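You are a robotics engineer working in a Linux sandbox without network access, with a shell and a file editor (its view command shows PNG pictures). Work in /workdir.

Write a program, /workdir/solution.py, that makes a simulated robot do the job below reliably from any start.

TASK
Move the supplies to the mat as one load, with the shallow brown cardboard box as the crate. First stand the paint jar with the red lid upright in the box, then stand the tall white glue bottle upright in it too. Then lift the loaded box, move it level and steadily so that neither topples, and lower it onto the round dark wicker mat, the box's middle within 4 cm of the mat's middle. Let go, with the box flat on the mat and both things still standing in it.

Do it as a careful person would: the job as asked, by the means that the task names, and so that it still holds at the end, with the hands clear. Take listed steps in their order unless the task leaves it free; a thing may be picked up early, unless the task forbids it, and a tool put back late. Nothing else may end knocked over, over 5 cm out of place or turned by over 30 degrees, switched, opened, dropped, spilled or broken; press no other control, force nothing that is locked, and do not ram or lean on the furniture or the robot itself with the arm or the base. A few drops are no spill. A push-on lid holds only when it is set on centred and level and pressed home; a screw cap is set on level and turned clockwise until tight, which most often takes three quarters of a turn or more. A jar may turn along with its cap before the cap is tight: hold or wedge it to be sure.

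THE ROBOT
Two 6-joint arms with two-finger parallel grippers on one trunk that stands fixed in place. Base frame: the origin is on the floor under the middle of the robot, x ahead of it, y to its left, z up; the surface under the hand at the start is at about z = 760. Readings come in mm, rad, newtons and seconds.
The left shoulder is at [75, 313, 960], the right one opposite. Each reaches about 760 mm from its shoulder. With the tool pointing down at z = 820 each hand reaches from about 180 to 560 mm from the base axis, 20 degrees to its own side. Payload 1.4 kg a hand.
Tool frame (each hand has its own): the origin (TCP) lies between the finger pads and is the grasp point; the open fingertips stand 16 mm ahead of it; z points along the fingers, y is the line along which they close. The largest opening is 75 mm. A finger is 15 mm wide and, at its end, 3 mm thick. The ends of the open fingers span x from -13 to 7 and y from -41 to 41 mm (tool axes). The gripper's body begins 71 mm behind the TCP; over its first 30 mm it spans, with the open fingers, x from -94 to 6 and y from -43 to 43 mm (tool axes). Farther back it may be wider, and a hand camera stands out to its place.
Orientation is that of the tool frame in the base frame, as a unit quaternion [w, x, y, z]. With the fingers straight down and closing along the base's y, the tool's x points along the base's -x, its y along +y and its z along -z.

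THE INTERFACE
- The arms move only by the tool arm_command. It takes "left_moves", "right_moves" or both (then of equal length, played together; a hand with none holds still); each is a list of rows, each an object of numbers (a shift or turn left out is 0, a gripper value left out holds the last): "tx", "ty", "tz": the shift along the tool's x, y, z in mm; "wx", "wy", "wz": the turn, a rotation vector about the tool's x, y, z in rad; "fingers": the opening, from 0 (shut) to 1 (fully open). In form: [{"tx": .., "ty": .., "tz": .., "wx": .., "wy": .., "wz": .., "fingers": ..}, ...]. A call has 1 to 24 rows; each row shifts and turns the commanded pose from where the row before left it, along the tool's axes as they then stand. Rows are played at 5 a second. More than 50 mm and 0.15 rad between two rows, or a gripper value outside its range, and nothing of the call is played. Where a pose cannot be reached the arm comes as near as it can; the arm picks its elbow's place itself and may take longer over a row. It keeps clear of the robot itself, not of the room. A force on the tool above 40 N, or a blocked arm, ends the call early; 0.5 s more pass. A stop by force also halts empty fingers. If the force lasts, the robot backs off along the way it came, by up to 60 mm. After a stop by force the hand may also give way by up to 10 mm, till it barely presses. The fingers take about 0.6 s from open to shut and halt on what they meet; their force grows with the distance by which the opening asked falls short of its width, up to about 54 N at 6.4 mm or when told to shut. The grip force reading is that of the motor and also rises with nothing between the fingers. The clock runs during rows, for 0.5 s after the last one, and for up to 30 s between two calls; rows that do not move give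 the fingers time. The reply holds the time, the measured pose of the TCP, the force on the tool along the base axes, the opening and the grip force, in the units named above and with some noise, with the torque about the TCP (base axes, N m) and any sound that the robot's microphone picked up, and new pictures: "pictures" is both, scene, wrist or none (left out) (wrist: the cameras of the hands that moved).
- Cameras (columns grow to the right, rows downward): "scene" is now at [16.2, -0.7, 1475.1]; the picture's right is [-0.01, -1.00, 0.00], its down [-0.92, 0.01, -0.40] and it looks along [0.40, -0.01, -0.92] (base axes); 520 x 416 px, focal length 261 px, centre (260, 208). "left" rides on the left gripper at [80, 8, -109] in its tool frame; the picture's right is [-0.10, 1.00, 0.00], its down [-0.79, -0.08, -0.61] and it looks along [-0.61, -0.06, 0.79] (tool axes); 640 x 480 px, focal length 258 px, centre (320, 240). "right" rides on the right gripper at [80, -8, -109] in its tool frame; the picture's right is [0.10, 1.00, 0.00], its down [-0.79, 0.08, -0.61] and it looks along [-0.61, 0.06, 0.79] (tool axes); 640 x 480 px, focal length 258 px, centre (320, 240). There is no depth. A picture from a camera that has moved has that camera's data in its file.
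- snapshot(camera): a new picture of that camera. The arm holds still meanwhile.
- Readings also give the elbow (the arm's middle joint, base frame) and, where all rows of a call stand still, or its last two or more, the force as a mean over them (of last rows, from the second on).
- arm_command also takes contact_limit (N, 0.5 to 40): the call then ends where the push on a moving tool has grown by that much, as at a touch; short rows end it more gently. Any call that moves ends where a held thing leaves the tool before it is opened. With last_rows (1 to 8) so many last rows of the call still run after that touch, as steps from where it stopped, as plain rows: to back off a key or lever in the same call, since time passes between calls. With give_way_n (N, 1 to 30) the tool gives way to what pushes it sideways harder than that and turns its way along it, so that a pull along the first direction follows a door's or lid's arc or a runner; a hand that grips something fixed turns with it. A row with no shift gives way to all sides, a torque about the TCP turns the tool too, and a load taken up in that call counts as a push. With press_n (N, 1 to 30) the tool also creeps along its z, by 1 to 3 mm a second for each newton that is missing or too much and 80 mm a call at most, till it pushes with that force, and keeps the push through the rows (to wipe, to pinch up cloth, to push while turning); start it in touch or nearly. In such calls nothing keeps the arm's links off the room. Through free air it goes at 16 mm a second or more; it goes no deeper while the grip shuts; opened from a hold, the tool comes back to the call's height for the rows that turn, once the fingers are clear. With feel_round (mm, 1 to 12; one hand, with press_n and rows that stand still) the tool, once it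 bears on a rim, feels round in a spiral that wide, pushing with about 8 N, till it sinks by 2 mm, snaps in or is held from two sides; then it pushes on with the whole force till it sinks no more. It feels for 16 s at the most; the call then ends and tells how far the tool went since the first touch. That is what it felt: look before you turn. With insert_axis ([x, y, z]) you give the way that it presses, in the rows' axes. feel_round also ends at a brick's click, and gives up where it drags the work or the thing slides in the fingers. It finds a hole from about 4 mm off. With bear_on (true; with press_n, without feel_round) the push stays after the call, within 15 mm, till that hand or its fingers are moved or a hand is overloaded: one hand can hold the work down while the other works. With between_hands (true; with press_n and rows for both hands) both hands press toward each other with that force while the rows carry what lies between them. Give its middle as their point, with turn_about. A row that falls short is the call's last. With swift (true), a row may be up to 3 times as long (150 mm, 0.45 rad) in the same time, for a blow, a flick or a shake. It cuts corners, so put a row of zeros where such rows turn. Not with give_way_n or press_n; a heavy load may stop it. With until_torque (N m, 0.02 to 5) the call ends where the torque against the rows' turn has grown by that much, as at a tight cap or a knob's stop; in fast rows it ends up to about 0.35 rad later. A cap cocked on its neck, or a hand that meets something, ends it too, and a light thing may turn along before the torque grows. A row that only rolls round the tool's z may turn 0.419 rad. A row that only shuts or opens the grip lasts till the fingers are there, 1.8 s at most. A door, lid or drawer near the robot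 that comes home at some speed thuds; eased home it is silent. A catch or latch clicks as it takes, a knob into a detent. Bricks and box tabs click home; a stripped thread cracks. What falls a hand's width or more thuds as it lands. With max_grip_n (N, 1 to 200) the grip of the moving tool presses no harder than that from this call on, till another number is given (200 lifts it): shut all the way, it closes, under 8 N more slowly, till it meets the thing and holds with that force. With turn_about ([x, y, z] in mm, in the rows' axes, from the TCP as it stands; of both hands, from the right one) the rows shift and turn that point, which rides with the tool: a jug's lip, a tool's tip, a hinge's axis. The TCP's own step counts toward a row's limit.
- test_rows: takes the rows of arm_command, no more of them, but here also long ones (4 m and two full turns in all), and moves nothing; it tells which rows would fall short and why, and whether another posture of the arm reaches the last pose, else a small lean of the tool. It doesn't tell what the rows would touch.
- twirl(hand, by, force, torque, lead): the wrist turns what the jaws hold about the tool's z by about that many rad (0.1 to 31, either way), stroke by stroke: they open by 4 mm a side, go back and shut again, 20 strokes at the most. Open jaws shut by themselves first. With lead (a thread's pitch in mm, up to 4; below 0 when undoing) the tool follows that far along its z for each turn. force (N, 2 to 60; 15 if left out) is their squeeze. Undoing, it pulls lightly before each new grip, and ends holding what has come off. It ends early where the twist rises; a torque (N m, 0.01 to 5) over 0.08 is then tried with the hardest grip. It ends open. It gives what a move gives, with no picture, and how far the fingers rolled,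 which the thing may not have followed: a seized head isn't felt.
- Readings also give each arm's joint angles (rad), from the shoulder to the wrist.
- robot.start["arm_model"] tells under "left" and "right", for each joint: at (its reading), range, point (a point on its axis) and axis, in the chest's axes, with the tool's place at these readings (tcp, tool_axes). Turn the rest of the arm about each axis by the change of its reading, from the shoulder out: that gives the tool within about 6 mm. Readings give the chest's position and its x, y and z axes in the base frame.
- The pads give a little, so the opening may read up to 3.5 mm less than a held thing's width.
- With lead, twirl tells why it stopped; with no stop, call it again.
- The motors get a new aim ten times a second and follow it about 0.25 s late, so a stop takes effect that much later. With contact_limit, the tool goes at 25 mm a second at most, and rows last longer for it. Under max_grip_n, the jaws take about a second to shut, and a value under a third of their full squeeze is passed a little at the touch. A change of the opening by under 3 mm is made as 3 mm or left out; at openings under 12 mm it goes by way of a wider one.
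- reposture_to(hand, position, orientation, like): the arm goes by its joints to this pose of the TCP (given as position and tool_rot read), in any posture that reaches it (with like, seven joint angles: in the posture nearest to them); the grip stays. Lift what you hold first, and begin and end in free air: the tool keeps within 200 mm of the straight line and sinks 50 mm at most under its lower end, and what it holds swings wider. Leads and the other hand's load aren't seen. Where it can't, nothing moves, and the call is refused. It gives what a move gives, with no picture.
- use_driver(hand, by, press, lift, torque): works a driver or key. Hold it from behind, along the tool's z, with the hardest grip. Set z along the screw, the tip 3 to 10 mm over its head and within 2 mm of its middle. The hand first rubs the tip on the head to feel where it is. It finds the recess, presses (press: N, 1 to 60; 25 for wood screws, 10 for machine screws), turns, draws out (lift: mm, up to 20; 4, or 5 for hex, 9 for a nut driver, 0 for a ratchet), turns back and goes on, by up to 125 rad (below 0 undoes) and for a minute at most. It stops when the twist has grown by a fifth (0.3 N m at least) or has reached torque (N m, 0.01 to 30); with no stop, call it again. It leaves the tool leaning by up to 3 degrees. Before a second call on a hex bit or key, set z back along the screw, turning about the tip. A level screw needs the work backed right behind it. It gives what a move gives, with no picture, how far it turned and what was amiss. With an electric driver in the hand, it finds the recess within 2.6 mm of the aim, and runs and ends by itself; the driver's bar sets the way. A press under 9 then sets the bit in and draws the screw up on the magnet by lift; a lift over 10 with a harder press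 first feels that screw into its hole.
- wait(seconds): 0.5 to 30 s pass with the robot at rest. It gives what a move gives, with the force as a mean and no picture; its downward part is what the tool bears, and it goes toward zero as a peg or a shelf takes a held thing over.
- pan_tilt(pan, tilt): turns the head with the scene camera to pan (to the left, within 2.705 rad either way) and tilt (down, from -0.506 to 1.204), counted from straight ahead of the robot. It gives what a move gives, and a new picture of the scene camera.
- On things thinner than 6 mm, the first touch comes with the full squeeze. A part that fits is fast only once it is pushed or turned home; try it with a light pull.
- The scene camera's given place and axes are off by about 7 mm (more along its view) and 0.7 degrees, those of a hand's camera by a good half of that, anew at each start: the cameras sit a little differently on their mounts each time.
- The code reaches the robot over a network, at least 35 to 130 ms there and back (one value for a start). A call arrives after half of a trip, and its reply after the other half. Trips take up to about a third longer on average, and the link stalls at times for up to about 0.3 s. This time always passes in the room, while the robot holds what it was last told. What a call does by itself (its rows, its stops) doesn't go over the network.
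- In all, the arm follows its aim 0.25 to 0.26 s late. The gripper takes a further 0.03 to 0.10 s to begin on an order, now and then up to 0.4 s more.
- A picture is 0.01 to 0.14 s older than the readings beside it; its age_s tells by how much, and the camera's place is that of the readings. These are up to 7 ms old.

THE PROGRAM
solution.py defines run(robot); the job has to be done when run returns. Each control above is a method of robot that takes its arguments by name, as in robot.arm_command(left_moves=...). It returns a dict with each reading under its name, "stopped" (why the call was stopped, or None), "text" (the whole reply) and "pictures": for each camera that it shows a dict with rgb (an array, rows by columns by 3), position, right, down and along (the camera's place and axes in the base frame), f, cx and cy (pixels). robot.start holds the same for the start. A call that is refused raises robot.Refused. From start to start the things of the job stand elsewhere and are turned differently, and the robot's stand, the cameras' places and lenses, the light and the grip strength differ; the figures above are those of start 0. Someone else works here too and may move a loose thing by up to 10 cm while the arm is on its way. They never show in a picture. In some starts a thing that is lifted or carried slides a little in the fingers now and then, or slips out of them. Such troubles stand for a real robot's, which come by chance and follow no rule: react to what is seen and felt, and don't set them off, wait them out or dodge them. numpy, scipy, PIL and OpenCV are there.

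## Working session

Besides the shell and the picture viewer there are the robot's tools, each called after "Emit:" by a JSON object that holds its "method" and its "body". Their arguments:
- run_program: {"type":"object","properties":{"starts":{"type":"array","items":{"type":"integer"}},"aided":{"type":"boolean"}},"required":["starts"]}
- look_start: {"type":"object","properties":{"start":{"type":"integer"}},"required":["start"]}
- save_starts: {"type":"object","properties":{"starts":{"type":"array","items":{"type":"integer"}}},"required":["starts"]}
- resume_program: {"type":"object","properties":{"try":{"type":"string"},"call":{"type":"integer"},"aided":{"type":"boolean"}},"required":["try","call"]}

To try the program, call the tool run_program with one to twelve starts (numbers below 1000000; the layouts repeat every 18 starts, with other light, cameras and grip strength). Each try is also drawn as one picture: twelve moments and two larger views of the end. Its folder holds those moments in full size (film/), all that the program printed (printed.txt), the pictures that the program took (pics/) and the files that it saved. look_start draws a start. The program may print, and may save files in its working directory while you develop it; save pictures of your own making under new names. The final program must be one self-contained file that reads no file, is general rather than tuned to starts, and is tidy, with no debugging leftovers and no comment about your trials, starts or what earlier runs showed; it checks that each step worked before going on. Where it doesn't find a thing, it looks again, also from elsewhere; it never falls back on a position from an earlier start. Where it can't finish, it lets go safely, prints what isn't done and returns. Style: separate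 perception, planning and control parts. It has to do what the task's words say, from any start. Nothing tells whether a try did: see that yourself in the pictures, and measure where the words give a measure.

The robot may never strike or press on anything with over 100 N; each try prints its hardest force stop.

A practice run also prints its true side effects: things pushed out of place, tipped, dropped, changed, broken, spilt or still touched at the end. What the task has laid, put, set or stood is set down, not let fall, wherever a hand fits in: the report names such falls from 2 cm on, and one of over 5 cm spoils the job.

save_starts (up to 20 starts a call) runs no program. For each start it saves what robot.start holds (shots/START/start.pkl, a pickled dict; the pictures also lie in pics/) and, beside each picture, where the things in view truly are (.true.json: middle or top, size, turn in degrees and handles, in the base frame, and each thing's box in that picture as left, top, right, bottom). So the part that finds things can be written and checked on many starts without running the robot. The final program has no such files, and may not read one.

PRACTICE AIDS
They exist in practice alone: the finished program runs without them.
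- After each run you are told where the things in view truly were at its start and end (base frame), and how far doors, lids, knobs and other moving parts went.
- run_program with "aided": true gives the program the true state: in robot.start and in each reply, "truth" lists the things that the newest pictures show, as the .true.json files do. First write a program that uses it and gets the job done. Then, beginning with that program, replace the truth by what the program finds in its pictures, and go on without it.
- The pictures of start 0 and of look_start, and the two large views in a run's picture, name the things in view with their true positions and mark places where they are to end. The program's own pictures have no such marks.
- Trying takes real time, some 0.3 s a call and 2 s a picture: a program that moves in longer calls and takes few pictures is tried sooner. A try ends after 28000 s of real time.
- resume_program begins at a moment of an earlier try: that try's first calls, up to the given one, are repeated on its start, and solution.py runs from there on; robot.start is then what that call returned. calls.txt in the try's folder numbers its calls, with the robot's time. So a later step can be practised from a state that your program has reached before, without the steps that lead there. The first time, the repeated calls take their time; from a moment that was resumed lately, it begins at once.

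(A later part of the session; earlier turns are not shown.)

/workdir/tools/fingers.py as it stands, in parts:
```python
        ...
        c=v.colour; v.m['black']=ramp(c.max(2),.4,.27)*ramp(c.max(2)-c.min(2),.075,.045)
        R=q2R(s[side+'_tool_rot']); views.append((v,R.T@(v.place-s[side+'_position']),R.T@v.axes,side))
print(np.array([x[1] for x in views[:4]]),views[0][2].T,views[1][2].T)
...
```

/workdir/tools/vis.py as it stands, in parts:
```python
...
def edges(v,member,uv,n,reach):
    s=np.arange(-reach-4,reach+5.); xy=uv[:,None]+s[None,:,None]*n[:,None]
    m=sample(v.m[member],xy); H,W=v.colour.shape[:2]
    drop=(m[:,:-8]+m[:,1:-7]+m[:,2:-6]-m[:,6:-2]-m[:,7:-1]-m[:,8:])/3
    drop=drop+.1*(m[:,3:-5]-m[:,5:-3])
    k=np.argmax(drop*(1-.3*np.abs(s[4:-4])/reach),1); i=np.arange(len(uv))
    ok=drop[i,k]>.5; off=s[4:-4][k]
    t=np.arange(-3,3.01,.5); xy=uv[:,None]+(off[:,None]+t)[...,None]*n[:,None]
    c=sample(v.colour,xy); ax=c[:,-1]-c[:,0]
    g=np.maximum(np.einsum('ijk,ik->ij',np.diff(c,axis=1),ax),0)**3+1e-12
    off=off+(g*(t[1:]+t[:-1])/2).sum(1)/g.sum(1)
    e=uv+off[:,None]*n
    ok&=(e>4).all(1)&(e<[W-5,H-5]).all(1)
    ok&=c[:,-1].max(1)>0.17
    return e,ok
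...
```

View /workdir/view/a.png

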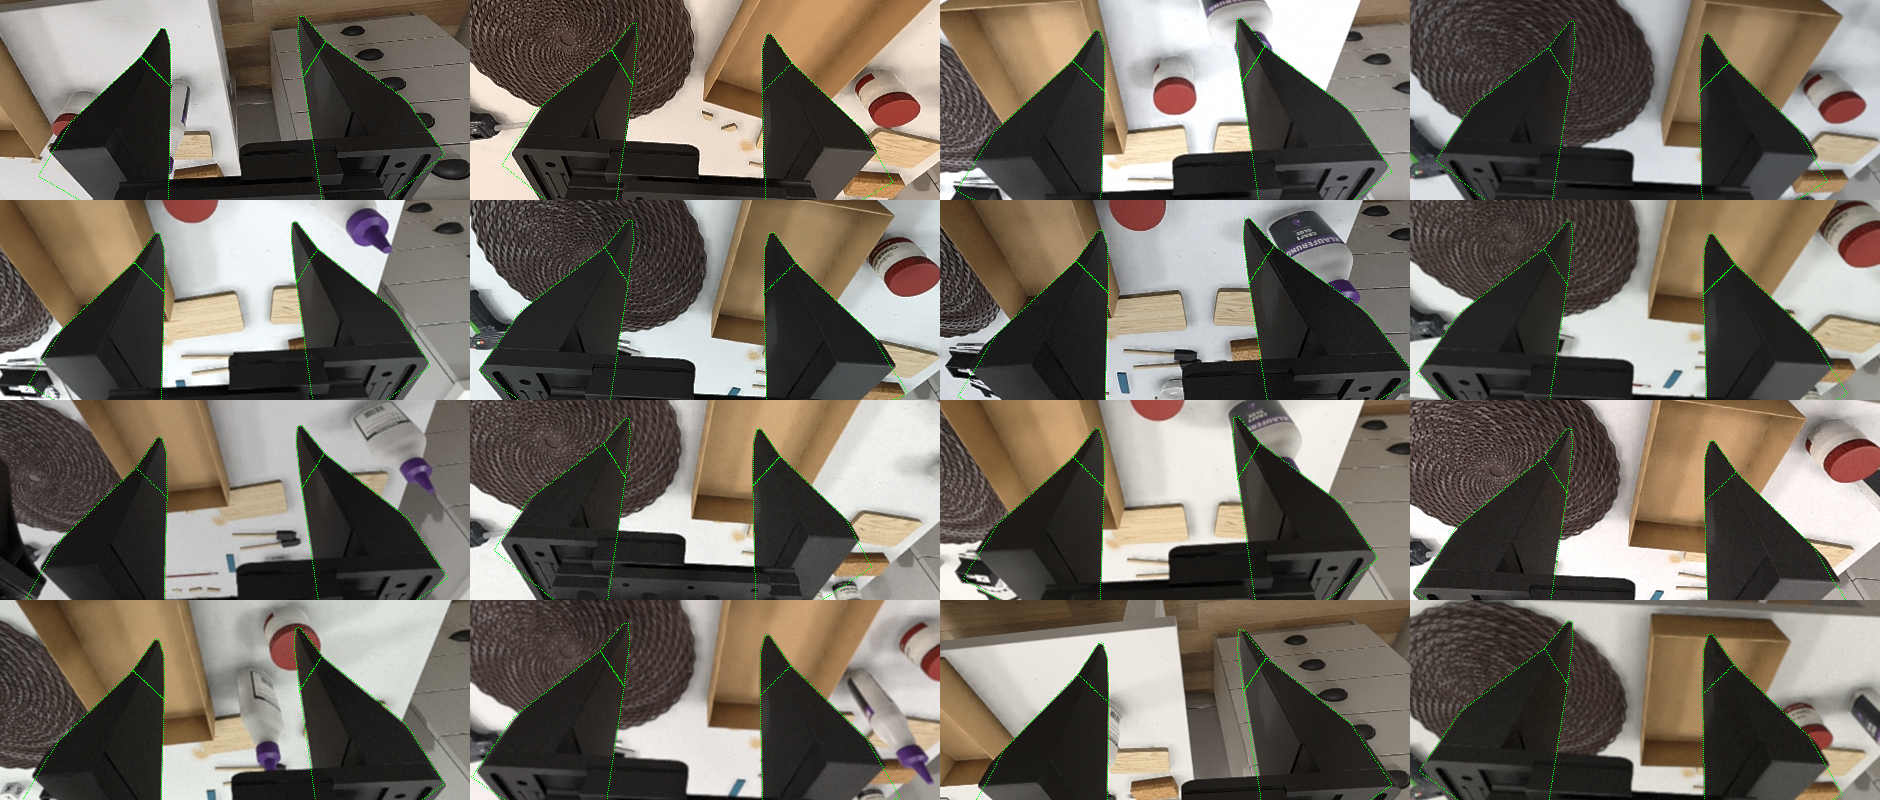

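```bash
mkdir -p /workdir/src && cd /workdir/src && cat > a_head.py <<'E'
"""Stand the paint jar and the glue bottle in the box, then carry the box onto the mat.

The head camera finds the four things. Each hand then fits their known outlines in its own
pictures, which tells both where they are and where the hand truly is. The left hand loads
the box; the right hand pinches a long wall and carries it. After every step, and after
anything unexpected, the table is surveyed again and the next step follows from what is seen.

Lengths are in mm, angles in rad, and a pose is a 4 x 4 matrix in the base frame.
"""

from dataclasses import dataclass, field
from itertools import product

import cv2
import numpy as np
from scipy.spatial.transform import Rotation

TABLE_Z = 760.0
DEG = np.pi / 180


class Setback(Exception):
    """A step did not go as planned; the job goes on from a fresh look."""


# ======================================================================================
# Geometry
# ======================================================================================

def rotation(vector):
    return cv2.Rodrigues(np.asarray(vector, float))[0]


def make_pose(place, axes=None):
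    pose = np.eye(4)
    pose[:3, 3] = place
    if axes is not None:
        pose[:3, :3] = axes
    return pose


def transform(pose, points):
    return np.asarray(points, float) @ pose[:3, :3].T + pose[:3, 3]


def inverse(pose):
    return make_pose(-pose[:3, :3].T @ pose[:3, 3], pose[:3, :3].T)


def nudged(pose, step):
    """The pose shifted by step[:3] and turned about its own origin by step[3:]."""
    return make_pose(pose[:3, 3] + step[:3], rotation(step[3:]) @ pose[:3, :3])


def step_between(start, end):
    turn = Rotation.from_matrix(end[:3, :3] @ start[:3, :3].T).as_rotvec()
    return np.r_[end[:3, 3] - start[:3, 3], turn]


def raised(pose, height):
    return make_pose(pose[:3, 3] + [0, 0, height], pose[:3, :3])


def at_height(pose, z):
    return raised(pose, z - pose[2, 3])


def distance(a, b):
    return float(np.linalg.norm(a[:3, 3] - b[:3, 3]))


def heading(pose):
    return float(np.arctan2(pose[1, 0], pose[0, 0]))


def lean(pose):
    """The angle between a thing's own up and the vertical."""
    return float(np.arccos(np.clip(pose[2, 2], -1, 1)))


def upright(place, yaw=0.0):
    return make_pose(place, rotation([0, 0, yaw]))


def tool_pose(place, yaw, tilt):
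    """A hand whose fingers point down, tilted forward toward the direction yaw."""
    return make_pose(place, rotation([0, 0, yaw]) @ rotation([0, np.pi - tilt, 0]))


def ring(radius, z, count=40):
    angle = np.arange(count) * 2 * np.pi / count
    return np.c_[radius * np.cos(angle), radius * np.sin(angle), np.full(count, float(z))]


def rings(*profile, count=40):
    return np.vstack([ring(radius, z, count) for radius, z in profile])


def grid(xs, ys, zs):
    return np.array(list(product(xs, ys, zs)), float)


# ======================================================================================
# The things, each in its own frame with the origin under the middle of its foot
# ======================================================================================

@dataclass
class Shape:
    """What a thing looks like."""
    parts: list                # (colour, corners of a convex part, roughness of its edge)
    solid: np.ndarray          # corners of all of it, for what it hides
    inside: np.ndarray = None  # points that must show its colour ...
    low: np.ndarray = None     # ... and pairs of points around it, one of which must not
    high: np.ndarray = None
    pitch: float = 6.0         # spacing of the places tried in a search
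    yaws: tuple = (0.0,)


BOX_HALF = np.array([140.0, 85.0])
BOX_HEIGHT, BOX_FLOOR, BOX_WALL = 60.0, 4.0, 3.0
MAT_RADIUS, MAT_HEIGHT = 195.0, 8.0
PROFILES = {  # (radius, z); the oval bottle is taken at its widest
    "jar": [(31, 0), (31, 68)],
    "bottle": [(33, 0), (33, 100), (13, 131), (14.5, 148), (7, 150), (3, 175)],
}
WEIGHTS = {"jar": 2.0, "bottle": 2.8, "box": 0.8}  # newtons
CENTRES = {"jar": (0, 0, 34), "bottle": (0, 0, 60), "box": (0, 0, 18)}
SUPPLIES = ("jar", "bottle")


def box_border(margin, z):
    x, y = BOX_HALF + margin
    return np.r_[grid(np.linspace(-120, 120, 6), (-y, y), [z]),
                 grid((-x, x), np.linspace(-65, 65, 4), [z])]


BOX_CORNERS = grid((-140, 140), (-85, 85), (0, BOX_HEIGHT))
MAT_CORNERS = rings((MAT_RADIUS, 1), (MAT_RADIUS, 6), count=64)
SHAPES = {
    "box": Shape(
        [("card", BOX_CORNERS, 0.3)], BOX_CORNERS,
        np.r_[box_border(-14, BOX_HEIGHT), grid((-70, 0, 70), (-25, 25), [BOX_HEIGHT])],
        box_border(22, 0), box_border(22, BOX_HEIGHT),
        pitch=14.0, yaws=tuple(np.arange(-90, 90, 6) * DEG)),
    "mat": Shape(
        [("wicker", MAT_CORNERS, 2.5)], MAT_CORNERS,
        ring(175, 6, 24), ring(220, 0, 24), ring(220, 8, 24), pitch=12.0),
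    "jar": Shape(
        [("red", rings((30.3, 53), (30.3, 68)), 0.3)], rings(*PROFILES["jar"]),
        np.r_[ring(20, 68, 8), [[0, 0, 68]]], ring(44, 53, 10), ring(44, 68, 10)),
    "bottle": Shape(
        [("purple", rings((14.4, 132.8), (14.4, 147.7), count=24), 0.3),
         ("purple", rings((7.2, 150), (3.2, 175), count=12), 0.3)],
        rings(*PROFILES["bottle"], count=16),
        np.r_[ring(7, 141, 4), grid([0], [0], (148, 157, 165))],
        np.r_[ring(27, 133, 8), grid([0], [0], (198, 206, 214))],
        np.r_[ring(27, 148, 8), grid([0], [0], (198, 206, 214))], pitch=4.0),
}

FULL_OPENING = 75.0
FINGER = np.array([  # corners of one finger in the tool frame, y counted outward from its pad
    [6.4, 0, 15], [6.5, 2.5, 14.8], [-4.7, 0, 14.6], [6.5, 7, -11.1], [-21, 0, -4],
    [6.5, 23.1, -50], [6.5, 23, -70.7], [-65, 0, -72]])


def finger_corners(opening):
    return [FINGER * [1, side, 1] + [0, side * opening / 2, 0] for side in (-1, 1)]
E
cat > b_perception.py <<'E'


# ======================================================================================
# Perception
# ======================================================================================

def ramp(value, zero, one):
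    return np.clip((value - zero) / (one - zero), 0, 1)


def sample(image, pixels):
    flat = np.clip(pixels, -1e4, 1e4).astype(np.float32)
    return cv2.remap(image, flat[..., 0], flat[..., 1], cv2.INTER_LINEAR,
                     borderMode=cv2.BORDER_REPLICATE)


class View:
    """One picture: its camera, and for each tell-tale colour how well every pixel shows it."""

    def __init__(self, picture):
        u, _, vt = np.linalg.svd(np.array([picture[k] for k in ("right", "down", "along")]).T)
        self.camera = make_pose(picture["position"], u @ vt)
        self.focal = picture["f"]
        self.centre = np.array([picture["cx"], picture["cy"]]) - 0.5
        self.size = np.array(picture["rgb"].shape[1::-1])
        self.colour = self._balanced(picture["rgb"].astype(np.float32))
        self.shows = self._classified(self.colour)
        self.gripper = np.zeros(self.size[::-1], np.uint8)

    @staticmethod
    def _balanced(rgb):
        """The picture relative to its own white, taken from the brighter grey pixels."""
        pixels = rgb[::3, ::3].reshape(-1, 3) + 1
        grey = pixels[(pixels.max(1) < 251) & (pixels.min(1) > 0.72 * pixels.max(1))]
        grey = grey if len(grey) > 100 else pixels
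        white = np.median(grey[grey.sum(1) >= np.median(grey.sum(1))], axis=0)
        return (cv2.GaussianBlur(rgb, (0, 0), 0.7) + 3) / (white + 3)

    @staticmethod
    def _classified(colour):
        def ratios(image):
            red, green, blue = np.moveaxis(np.log(image), 2, 0)
            return red - green, green - blue, image.mean(2)

        rg, gb, light = ratios(colour)
        soft_rg, soft_gb, soft_light = ratios(cv2.GaussianBlur(colour, (0, 0), 2))
        lit = ramp(light, 0.06, 0.1)
        return {
            "card": (ramp(gb, 0.18, 0.3) * ramp(rg, 0.08, 0.15) * ramp(rg - gb, 0.2, 0.05)
                     * ramp(light, 0.1, 0.16)),
            "red": ramp(rg - np.abs(gb), 0.15, 0.4) * lit,
            "purple": ramp(-gb, 0.2, 0.45) * ramp(rg, 0.05, 0.2) * lit,
            "wicker": (ramp(light, 0.75, 0.55) * ramp(soft_light, 0.1, 0.15)
                       * ramp(soft_rg, 0.03, 0.08) * ramp(soft_rg, 0.4, 0.3)
                       * ramp(np.abs(soft_gb), 0.22, 0.15)),
            "dark": -np.log(light + 0.05),
        }

    def project(self, points):
        """The pixels of points in the base frame, and their depths."""
        local = transform(inverse(self.camera), points)
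        depth = local[..., 2]
        return local[..., :2] / np.maximum(depth, 1)[..., None] * self.focal + self.centre, depth

    def contains(self, pixels, margin=4):
        return ((pixels > margin) & (pixels < self.size - 1 - margin)).all(-1)

    def paint(self, mask, corners):
        """Mark in the mask what a convex solid covers, with a small border."""
        pixels, depth = self.project(corners)
        if (depth > 10).sum() >= 3:
            hull = cv2.convexHull(np.clip(pixels[depth > 10], -5e3, 5e3).astype(np.int32))
            cv2.fillConvexPoly(mask, hull, 1)
            cv2.polylines(mask, [hull], True, 1, 5)

    def outline(self, corners, gap=4.0):
        """Points along the silhouette of a convex solid, and its outward normals there."""
        pixels, depth = self.project(corners)
        ahead = np.flatnonzero(depth > 10)
        if len(ahead) < 3:
            return np.zeros((0, 3)), np.zeros((0, 2))
        first = ahead[cv2.convexHull(pixels[ahead].astype(np.float32), returnPoints=False)[:, 0]]
        second = np.roll(first, -1)
        along = pixels[second] - pixels[first]
        length = np.linalg.norm(along, axis=1) + 1e-9
        normals = np.c_[along[:, 1], -along[:, 0]] / length[:, None]
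        normals *= np.sign(((pixels[first] - pixels[first].mean(0)) * normals).sum())
        travelled = np.r_[0, np.cumsum(length)]
        marks = np.arange(gap / 2, travelled[-1], gap)
        side = np.searchsorted(travelled, marks) - 1
        share = (marks - travelled[side]) / length[side]
        a, b = first[side], second[side]
        share = (share * depth[a] / (share * depth[a] + (1 - share) * depth[b]))[:, None]
        return corners[a] * (1 - share) + corners[b] * share, normals[side]

    def edges(self, colour, pixels, normals, reach):
        """Where the colour ends near each pixel, sought along its normal, and if it does."""
        def line(middle, offsets):
            return middle[:, None] + offsets[None, :, None] * normals[:, None]

        offsets = np.arange(-reach - 4, reach + 5.0)
        shown = sample(self.shows[colour], line(pixels, offsets))
        drop = (shown[:, :-8] + shown[:, 1:-7] + shown[:, 2:-6]
                - shown[:, 6:-2] - shown[:, 7:-1] - shown[:, 8:]) / 3
        drop += 0.1 * (shown[:, 3:-5] - shown[:, 5:-3])
        offsets = offsets[4:-4]
        best = np.argmax(drop * (1 - 0.3 * np.abs(offsets) / reach), axis=1)
        rough = pixels + offsets[best, None] * normals

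        fine = np.arange(-3, 3.01, 0.5)
        profile = sample(self.colour, line(rough, fine))
        change = np.einsum("ijk,ik->ij", np.diff(profile, axis=1), profile[:, -1] - profile[:, 0])
        weight = np.maximum(change, 0) ** 3 + 1e-12
        shift = weight @ (fine[1:] + fine[:-1]) / 2 / weight.sum(1)
        return rough + shift[:, None] * normals, drop[np.arange(len(best)), best] > 0.5


@dataclass
class Body:
    """A shape to be fitted in a picture, starting from where it is believed to be."""
    shape: Shape
    pose: np.ndarray
    doubt: np.ndarray          # how far its shift and turn may be off
    rides: bool = False        # it moves with the camera
    hidden_by: list = field(default_factory=list)
    visible: int = 0           # points of its outline that are in view
    matched: int = 0           # those that lie on an edge of its colour

    @property
    def found(self):
        return self.visible >= 8 and self.matched >= 0.5 * self.visible


def doubt(across, up=0.0, tilt=0.0, yaw=0.0):
    return np.array([across, across, up, tilt, tilt, yaw], float)


def trace(view, body, reach):
    """Pair points of a body's outline with edges in the picture."""
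    hidden = view.gripper.copy()
    for other in body.hidden_by:
        view.paint(hidden, transform(other.pose, other.shape.solid))
    body.visible = 0
    pairs = []
    for colour, corners, roughness in body.shape.parts:
        points, normals = view.outline(transform(body.pose, corners))
        pixels, depth = view.project(points)
        clear = view.contains(pixels)
        if clear.any():
            clear &= sample(hidden, pixels[None])[0] == 0
        if not clear.any():
            continue
        body.visible += int(clear.sum())
        edge, good = view.edges(colour, pixels[clear], normals[clear], reach)
        good &= view.contains(edge) & (sample(hidden, edge[None])[0] == 0)
        slack = np.hypot(1, roughness * view.focal / depth[clear])
        local = transform(inverse(body.pose), points[clear])
        pairs.append(np.c_[local, normals[clear], edge, slack][good])
    return np.vstack(pairs + [np.zeros((0, 8))])


def misfit(view, body, pairs):
    """How far each traced point lies from its edge, and how that changes as it moves."""
    points, normals, slack = transform(body.pose, pairs[:, :3]), pairs[:, 3:5], pairs[:, 7]
    pixels, depth = view.project(points)
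    error = ((pixels - pairs[:, 5:7]) * normals).sum(1) / slack
    slope = np.c_[view.focal * normals, -((pixels - view.centre) * normals).sum(1)]
    return points, error, slope @ view.camera[:3, :3].T / (np.maximum(depth, 1) * slack)[:, None]


def align(view, camera_doubt, bodies, reaches):
    """Move the camera and the bodies, within their doubts, until outlines and edges agree."""
    spread = np.concatenate([camera_doubt] + [body.doubt for body in bodies])
    camera, poses = view.camera, [body.pose for body in bodies]
    state = np.zeros(len(spread))
    for reach in reaches:
        traces = [trace(view, body, reach) for body in bodies]
        for turn in range(4):
            scale = max(reach / (3 + 1.2 * turn), 0.6)
            normal, pull = np.eye(len(state)), state.copy()
            for index, (body, pairs) in enumerate(zip(bodies, traces), 1):
                points, error, slope = misfit(view, body, pairs)
                rows = np.zeros((len(error), len(state)))
                rows[:, 6 * index:6 * index + 6] = np.c_[
                    slope, np.cross(points - body.pose[:3, 3], slope)]
                if not body.rides:
                    rows[:, :6] = -np.c_[slope, np.cross(points - view.camera[:3, 3], slope)]
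                rows *= spread
                weight = 1 / (1 + (error / scale) ** 2) / (2 * scale) ** 2
                normal += rows.T @ (rows * weight[:, None])
                pull += rows.T @ (weight * error)
                body.matched = int((np.abs(error) < 1.5).sum())
            state -= np.linalg.solve(normal, pull)
            steps = (state * spread).reshape(-1, 6)
            view.camera = nudged(camera, steps[0])
            for body, pose, step in zip(bodies, poses, steps[1:]):
                body.pose = nudged(pose, step)
                if body.rides:
                    body.pose = view.camera @ inverse(camera) @ body.pose


def search(view, shape, xs, ys, z):
    """The upright pose within the x and y ranges at which a shape shows best, and how well."""
    places = grid(np.arange(*xs, shape.pitch), np.arange(*ys, shape.pitch), [z])
    shows = view.shows[shape.parts[0][0]] * (view.gripper == 0)
    shows = cv2.GaussianBlur(shows.astype(np.float32), (0, 0), 0.8)

    def probe(points, yaw):
        pixels, depth = view.project(places[:, None] + points @ rotation([0, 0, yaw]).T)
        column, row = np.moveaxis(np.clip(np.rint(pixels), 0, view.size - 1).astype(int), 2, 0)
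        return shows[row, column] * (view.contains(pixels, 0) & (depth > 10))

    best, best_score = None, -1.0
    for yaw in shape.yaws:
        around = np.minimum(probe(shape.low, yaw), probe(shape.high, yaw))
        score = probe(shape.inside, yaw).mean(1) - around.mean(1)
        if score.max() > best_score:
            best, best_score = upright(places[score.argmax()], yaw), float(score.max())
    return best, best_score


def fit_fingers(view, tool, opening, across):
    """The true pose of the tool relative to its camera, from the fingers' silhouettes."""
    fingers = finger_corners(opening)
    parts = [("dark", corners[span], 0.1) for corners in fingers
             for span in (slice(0, 5), slice(3, 8))]
    body = Body(Shape(parts, np.vstack(fingers)), tool, doubt(across, across), rides=True)
    align(view, doubt(0), [body], (18, 10, 5, 3, 3))
    return body.pose if body.matched >= 90 else None


def mask_gripper(view, tool, opening):
    for corners in finger_corners(opening) + [grid((-94, 8), (-46, 46), (-62, -100))]:
        view.paint(view.gripper, transform(tool, corners))
E
cd /workdir && cat > tools/t_search.py <<'E'
import sys,pickle,time,glob
exec(open('src/a_head.py').read()+open('src/b_perception.py').read())
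np.set_printoptions(precision=1,suppress=True,linewidth=180,sign=' ')
N={'box':'gift box','mat':'wicker mat','jar':'barn red paint jar','bottle':'glue bottle'}
for s in [0,2,3,5,10,11]:
    L=pickle.load(open(f'runs/004_start{s}/log.pkl','rb'))
    r=[t[4] for t in L if t[0]=='scene'][0]; th={t['name']:t for t in r['truth'] if 'centre' in t}
    t0=time.time(); v=View(r['pictures']['scene']); B={}; out=''
    for n in N:
        p,sc=search(v,SHAPES[n],(200,750),(-600,600),TABLE_Z); B[n]=Body(SHAPES[n],p,doubt(15,0,0,5*DEG*(n=='box'))); out+=f' {n} {sc:.2f}'
    align(v,doubt(7,9,.7*DEG,.7*DEG),list(B.values()),(6,4,3,3))
    print(s,out,'%.1fs'%(time.time()-t0),[(n,(b.pose[:2,3]-th[N[n]]['centre'][:2]).round(),b.matched,b.visible) for n,b in B.items()],'%.1f'%(heading(B['box'].pose)/DEG-th['gift box']['yaw']))
    for side in('left','right'):
        X=[]
        for t in L:
            r=t[4]
            if side in r.get('pictures',{}) and t[0]!='shut':
                q=r[side+'_tool_rot']; T=make_pose(r[side+'_position'],Rotation.from_quat(q,scalar_first=True).as_matrix())
                v=View(r['pictures'][side]); p=fit_fingers(v,T,r[side+'_width'],4)
                X.append((inverse(T)@p)[:3,3] if p is not None else [np.nan]*3)
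        X=np.array(X); print('    ',side,'first',X[0],'med',np.nanmedian(X,0),'sd',np.nanstd(X[1:],0),'fails',np.isnan(X[:,0]).sum())
E
python3 tools/t_search.py
```

```text
0  box 0.86 mat 1.00 jar 1.00 bottle 0.91 0.7s [('box', array([ 1.,  8.]), 61, 75), ('mat', array([ 1.,  7.]), 88, 88), ('jar', array([ 2.,  9.]), 16, 16), ('bottle', array([  3.,  12.]), 14, 15)] 0.1
     left first [ 2.3  2.4  3.3] med [ 2.6  2.2  3.1] sd [ 0.3  0.3  0.2] fails 0
     right first [-2.3  1.4  3.9] med [-2.3  1.8  5. ] sd [ 0.2  0.2  0.7] fails 0
2  box 0.95 mat 0.88 jar 0.99 bottle 0.91 0.7s [('box', array([-15., -14.]), 53, 55), ('mat', array([-18., -16.]), 68, 68), ('jar', array([-14., -12.]), 13, 13), ('bottle', array([-11., -10.]), 9, 13)] -0.5
     left first [ 0.3 -2.4  1.5] med [ 0.4 -2.3  1.4] sd [ 0.2  0.3  0.1] fails 0
     right first [ 2.4  0.5 -2. ] med [ 2.7  0.2 -2.1] sd [ 0.1  0.2  0.1] fails 0
3  box 0.99 mat 0.96 jar 0.99 bottle 0.93 0.7s [('box', array([-5., -0.]), 57, 58), ('mat', array([-6., -1.]), 71, 71), ('jar', array([-5.,  1.]), 14, 14), ('bottle', array([-2.,  4.]), 10, 13)] 0.0
     left first [ 4.9  1.6 -2.9] med [ 5.5  1.8 -4.9] sd [ 0.1  0.3  0.3] fails 0
     right first [ 3.2 -0.2 -2.3] med [ 3.2 -0.1 -2.4] sd [ 0.1  0.2  0.1] fails 0
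5  box 0.95 mat 0.97 jar 1.00 bottle 0.95 0.7s [('box', array([ 2.,  1.]), 60, 61), ('mat', array([ 0.,  1.]), 75, 75), ('jar', array([ 2.,  1.]), 15, 15), ('bottle', array([ 4.,  2.]), 8, 13)] 0.0
     left first [ 4.  -2.5  1.3] med [ 3.7 -2.3  1.2] sd [ 0.3  0.2  0.2] fails 0
     right first [-0.2  1.2 -4.7] med [ 0.1  1.2 -4.7] sd [ 0.1  0.2  0.8] fails 0
10  box 0.96 mat 0.96 jar 1.00 bottle 0.99 0.7s [('box', array([ 4., -0.]), 63, 64), ('mat', array([ 2.,  0.]), 78, 78), ('jar', array([ 3.,  0.]), 15, 15), ('bottle', array([ 3.,  1.]), 12, 15)] 0.1
     left first [-2.6  4.7  1.8] med [-2.   5.1  1.9] sd [ 0.4  0.2  0.4] fails 0
     right first [-1.8 -3.3  0.6] med [-2.1 -3.1  1.7] sd [ 0.1  0.1  0.2] fails 0
11  box 0.96 mat 0.98 jar 1.00 bottle 0.96 0.7s [('box', array([-4., -2.]), 60, 63), ('mat', array([-5., -2.]), 73, 73), ('jar', array([-4., -2.]), 13, 13), ('bottle', array([-1.,  1.]), 9, 15)] 0.2
     left first [-4.  -1.2 -1.1] med [-3.7 -1.  -1. ] sd [ 0.2  0.1  0.2] fails 0
     right first [-6.3 -5.2 -1.4] med [-6.2 -4.9 -1.4] sd [ 0.1  0.1  0.1] fails 0
```

```bash
cd /workdir; ls; ls src tools runs; cat src/a_head.py
```

```text
pics
runs
shots
solution.py
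src
start0
tools
view
runs:
002_start1
003_start1
004_start0
004_start10
004_start11
004_start2
004_start3
004_start5

src:
a_head.py
b_perception.py

tools:
base_dev.py
calib.py
col.py
dims.py
fingers.py
kin.py
list.py
stiff.py
t_search.py
vis.py
"""Stand the paint jar and the glue bottle in the box, then carry the box onto the mat.

The head camera finds the four things. Each hand then fits their known outlines in its own
pictures, which tells both where they are and where the hand truly is. The left hand loads
the box; the right hand pinches a long wall and carries it. After every step, and after
anything unexpected, the table is surveyed again and the next step follows from what is seen.

Lengths are in mm, angles in rad, and a pose is a 4 x 4 matrix in the base frame.
"""

from dataclasses import dataclass, field
from itertools import product

import cv2
import numpy as np
from scipy.spatial.transform import Rotation

TABLE_Z = 760.0
DEG = np.pi / 180


class Setback(Exception):
    """A step did not go as planned; the job goes on from a fresh look."""


# ======================================================================================
# Geometry
# ======================================================================================

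def rotation(vector):
    return cv2.Rodrigues(np.asarray(vector, float))[0]


def make_pose(place, axes=None):
    pose = np.eye(4)
    pose[:3, 3] = place
    if axes is not None:
        pose[:3, :3] = axes
    return pose


def transform(pose, points):
    return np.asarray(points, float) @ pose[:3, :3].T + pose[:3, 3]


def inverse(pose):
    return make_pose(-pose[:3, :3].T @ pose[:3, 3], pose[:3, :3].T)


def nudged(pose, step):
    """The pose shifted by step[:3] and turned about its own origin by step[3:]."""
    return make_pose(pose[:3, 3] + step[:3], rotation(step[3:]) @ pose[:3, :3])


def step_between(start, end):
    turn = Rotation.from_matrix(end[:3, :3] @ start[:3, :3].T).as_rotvec()
    return np.r_[end[:3, 3] - start[:3, 3], turn]


def raised(pose, height):
    return make_pose(pose[:3, 3] + [0, 0, height], pose[:3, :3])


def at_height(pose, z):
    return raised(pose, z - pose[2, 3])


def distance(a, b):
    return float(np.linalg.norm(a[:3, 3] - b[:3, 3]))


def heading(pose):
    return float(np.arctan2(pose[1, 0], pose[0, 0]))


def lean(pose):
    """The angle between a thing's own up and the vertical."""
    return float(np.arccos(np.clip(pose[2, 2], -1, 1)))


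def upright(place, yaw=0.0):
    return make_pose(place, rotation([0, 0, yaw]))


def tool_pose(place, yaw, tilt):
    """A hand whose fingers point down, tilted forward toward the direction yaw."""
    return make_pose(place, rotation([0, 0, yaw]) @ rotation([0, np.pi - tilt, 0]))


def ring(radius, z, count=40):
    angle = np.arange(count) * 2 * np.pi / count
    return np.c_[radius * np.cos(angle), radius * np.sin(angle), np.full(count, float(z))]


def rings(*profile, count=40):
    return np.vstack([ring(radius, z, count) for radius, z in profile])


def grid(xs, ys, zs):
    return np.array(list(product(xs, ys, zs)), float)


# ======================================================================================
# The things, each in its own frame with the origin under the middle of its foot
# ======================================================================================

@dataclass
class Shape:
    """What a thing looks like."""
    parts: list                # (colour, corners of a convex part, roughness of its edge)
    solid: np.ndarray          # corners of all of it, for what it hides
    inside: np.ndarray = None  # points that must show its colour ...
    low: np.ndarray = None     # ... and pairs of points around it, one of which must not
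    high: np.ndarray = None
    pitch: float = 6.0         # spacing of the places tried in a search
    yaws: tuple = (0.0,)


BOX_HALF = np.array([140.0, 85.0])
BOX_HEIGHT, BOX_FLOOR, BOX_WALL = 60.0, 4.0, 3.0
MAT_RADIUS, MAT_HEIGHT = 195.0, 8.0
PROFILES = {  # (radius, z); the oval bottle is taken at its widest
    "jar": [(31, 0), (31, 68)],
    "bottle": [(33, 0), (33, 100), (13, 131), (14.5, 148), (7, 150), (3, 175)],
}
WEIGHTS = {"jar": 2.0, "bottle": 2.8, "box": 0.8}  # newtons
CENTRES = {"jar": (0, 0, 34), "bottle": (0, 0, 60), "box": (0, 0, 18)}
SUPPLIES = ("jar", "bottle")


def box_border(margin, z):
    x, y = BOX_HALF + margin
    return np.r_[grid(np.linspace(-120, 120, 6), (-y, y), [z]),
                 grid((-x, x), np.linspace(-65, 65, 4), [z])]


BOX_CORNERS = grid((-140, 140), (-85, 85), (0, BOX_HEIGHT))
MAT_CORNERS = rings((MAT_RADIUS, 1), (MAT_RADIUS, 6), count=64)
SHAPES = {
    "box": Shape(
        [("card", BOX_CORNERS, 0.3)], BOX_CORNERS,
        np.r_[box_border(-14, BOX_HEIGHT), grid((-70, 0, 70), (-25, 25), [BOX_HEIGHT])],
        box_border(22, 0), box_border(22, BOX_HEIGHT),
        pitch=14.0, yaws=tuple(np.arange(-90, 90, 6) * DEG)),
    "mat": Shape(
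        [("wicker", MAT_CORNERS, 2.5)], MAT_CORNERS,
        ring(175, 6, 24), ring(220, 0, 24), ring(220, 8, 24), pitch=12.0),
    "jar": Shape(
        [("red", rings((30.3, 53), (30.3, 68)), 0.3)], rings(*PROFILES["jar"]),
        np.r_[ring(20, 68, 8), [[0, 0, 68]]], ring(44, 53, 10), ring(44, 68, 10)),
    "bottle": Shape(
        [("purple", rings((14.4, 132.8), (14.4, 147.7), count=24), 0.3),
         ("purple", rings((7.2, 150), (3.2, 175), count=12), 0.3)],
        rings(*PROFILES["bottle"], count=16),
        np.r_[ring(7, 141, 4), grid([0], [0], (148, 157, 165))],
        np.r_[ring(27, 133, 8), grid([0], [0], (198, 206, 214))],
        np.r_[ring(27, 148, 8), grid([0], [0], (198, 206, 214))], pitch=4.0),
}

FULL_OPENING = 75.0
FINGER = np.array([  # corners of one finger in the tool frame, y counted outward from its pad
    [6.4, 0, 15], [6.5, 2.5, 14.8], [-4.7, 0, 14.6], [6.5, 7, -11.1], [-21, 0, -4],
    [6.5, 23.1, -50], [6.5, 23, -70.7], [-65, 0, -72]])


def finger_corners(opening):
    return [FINGER * [1, side, 1] + [0, side * opening / 2, 0] for side in (-1, 1)]
```

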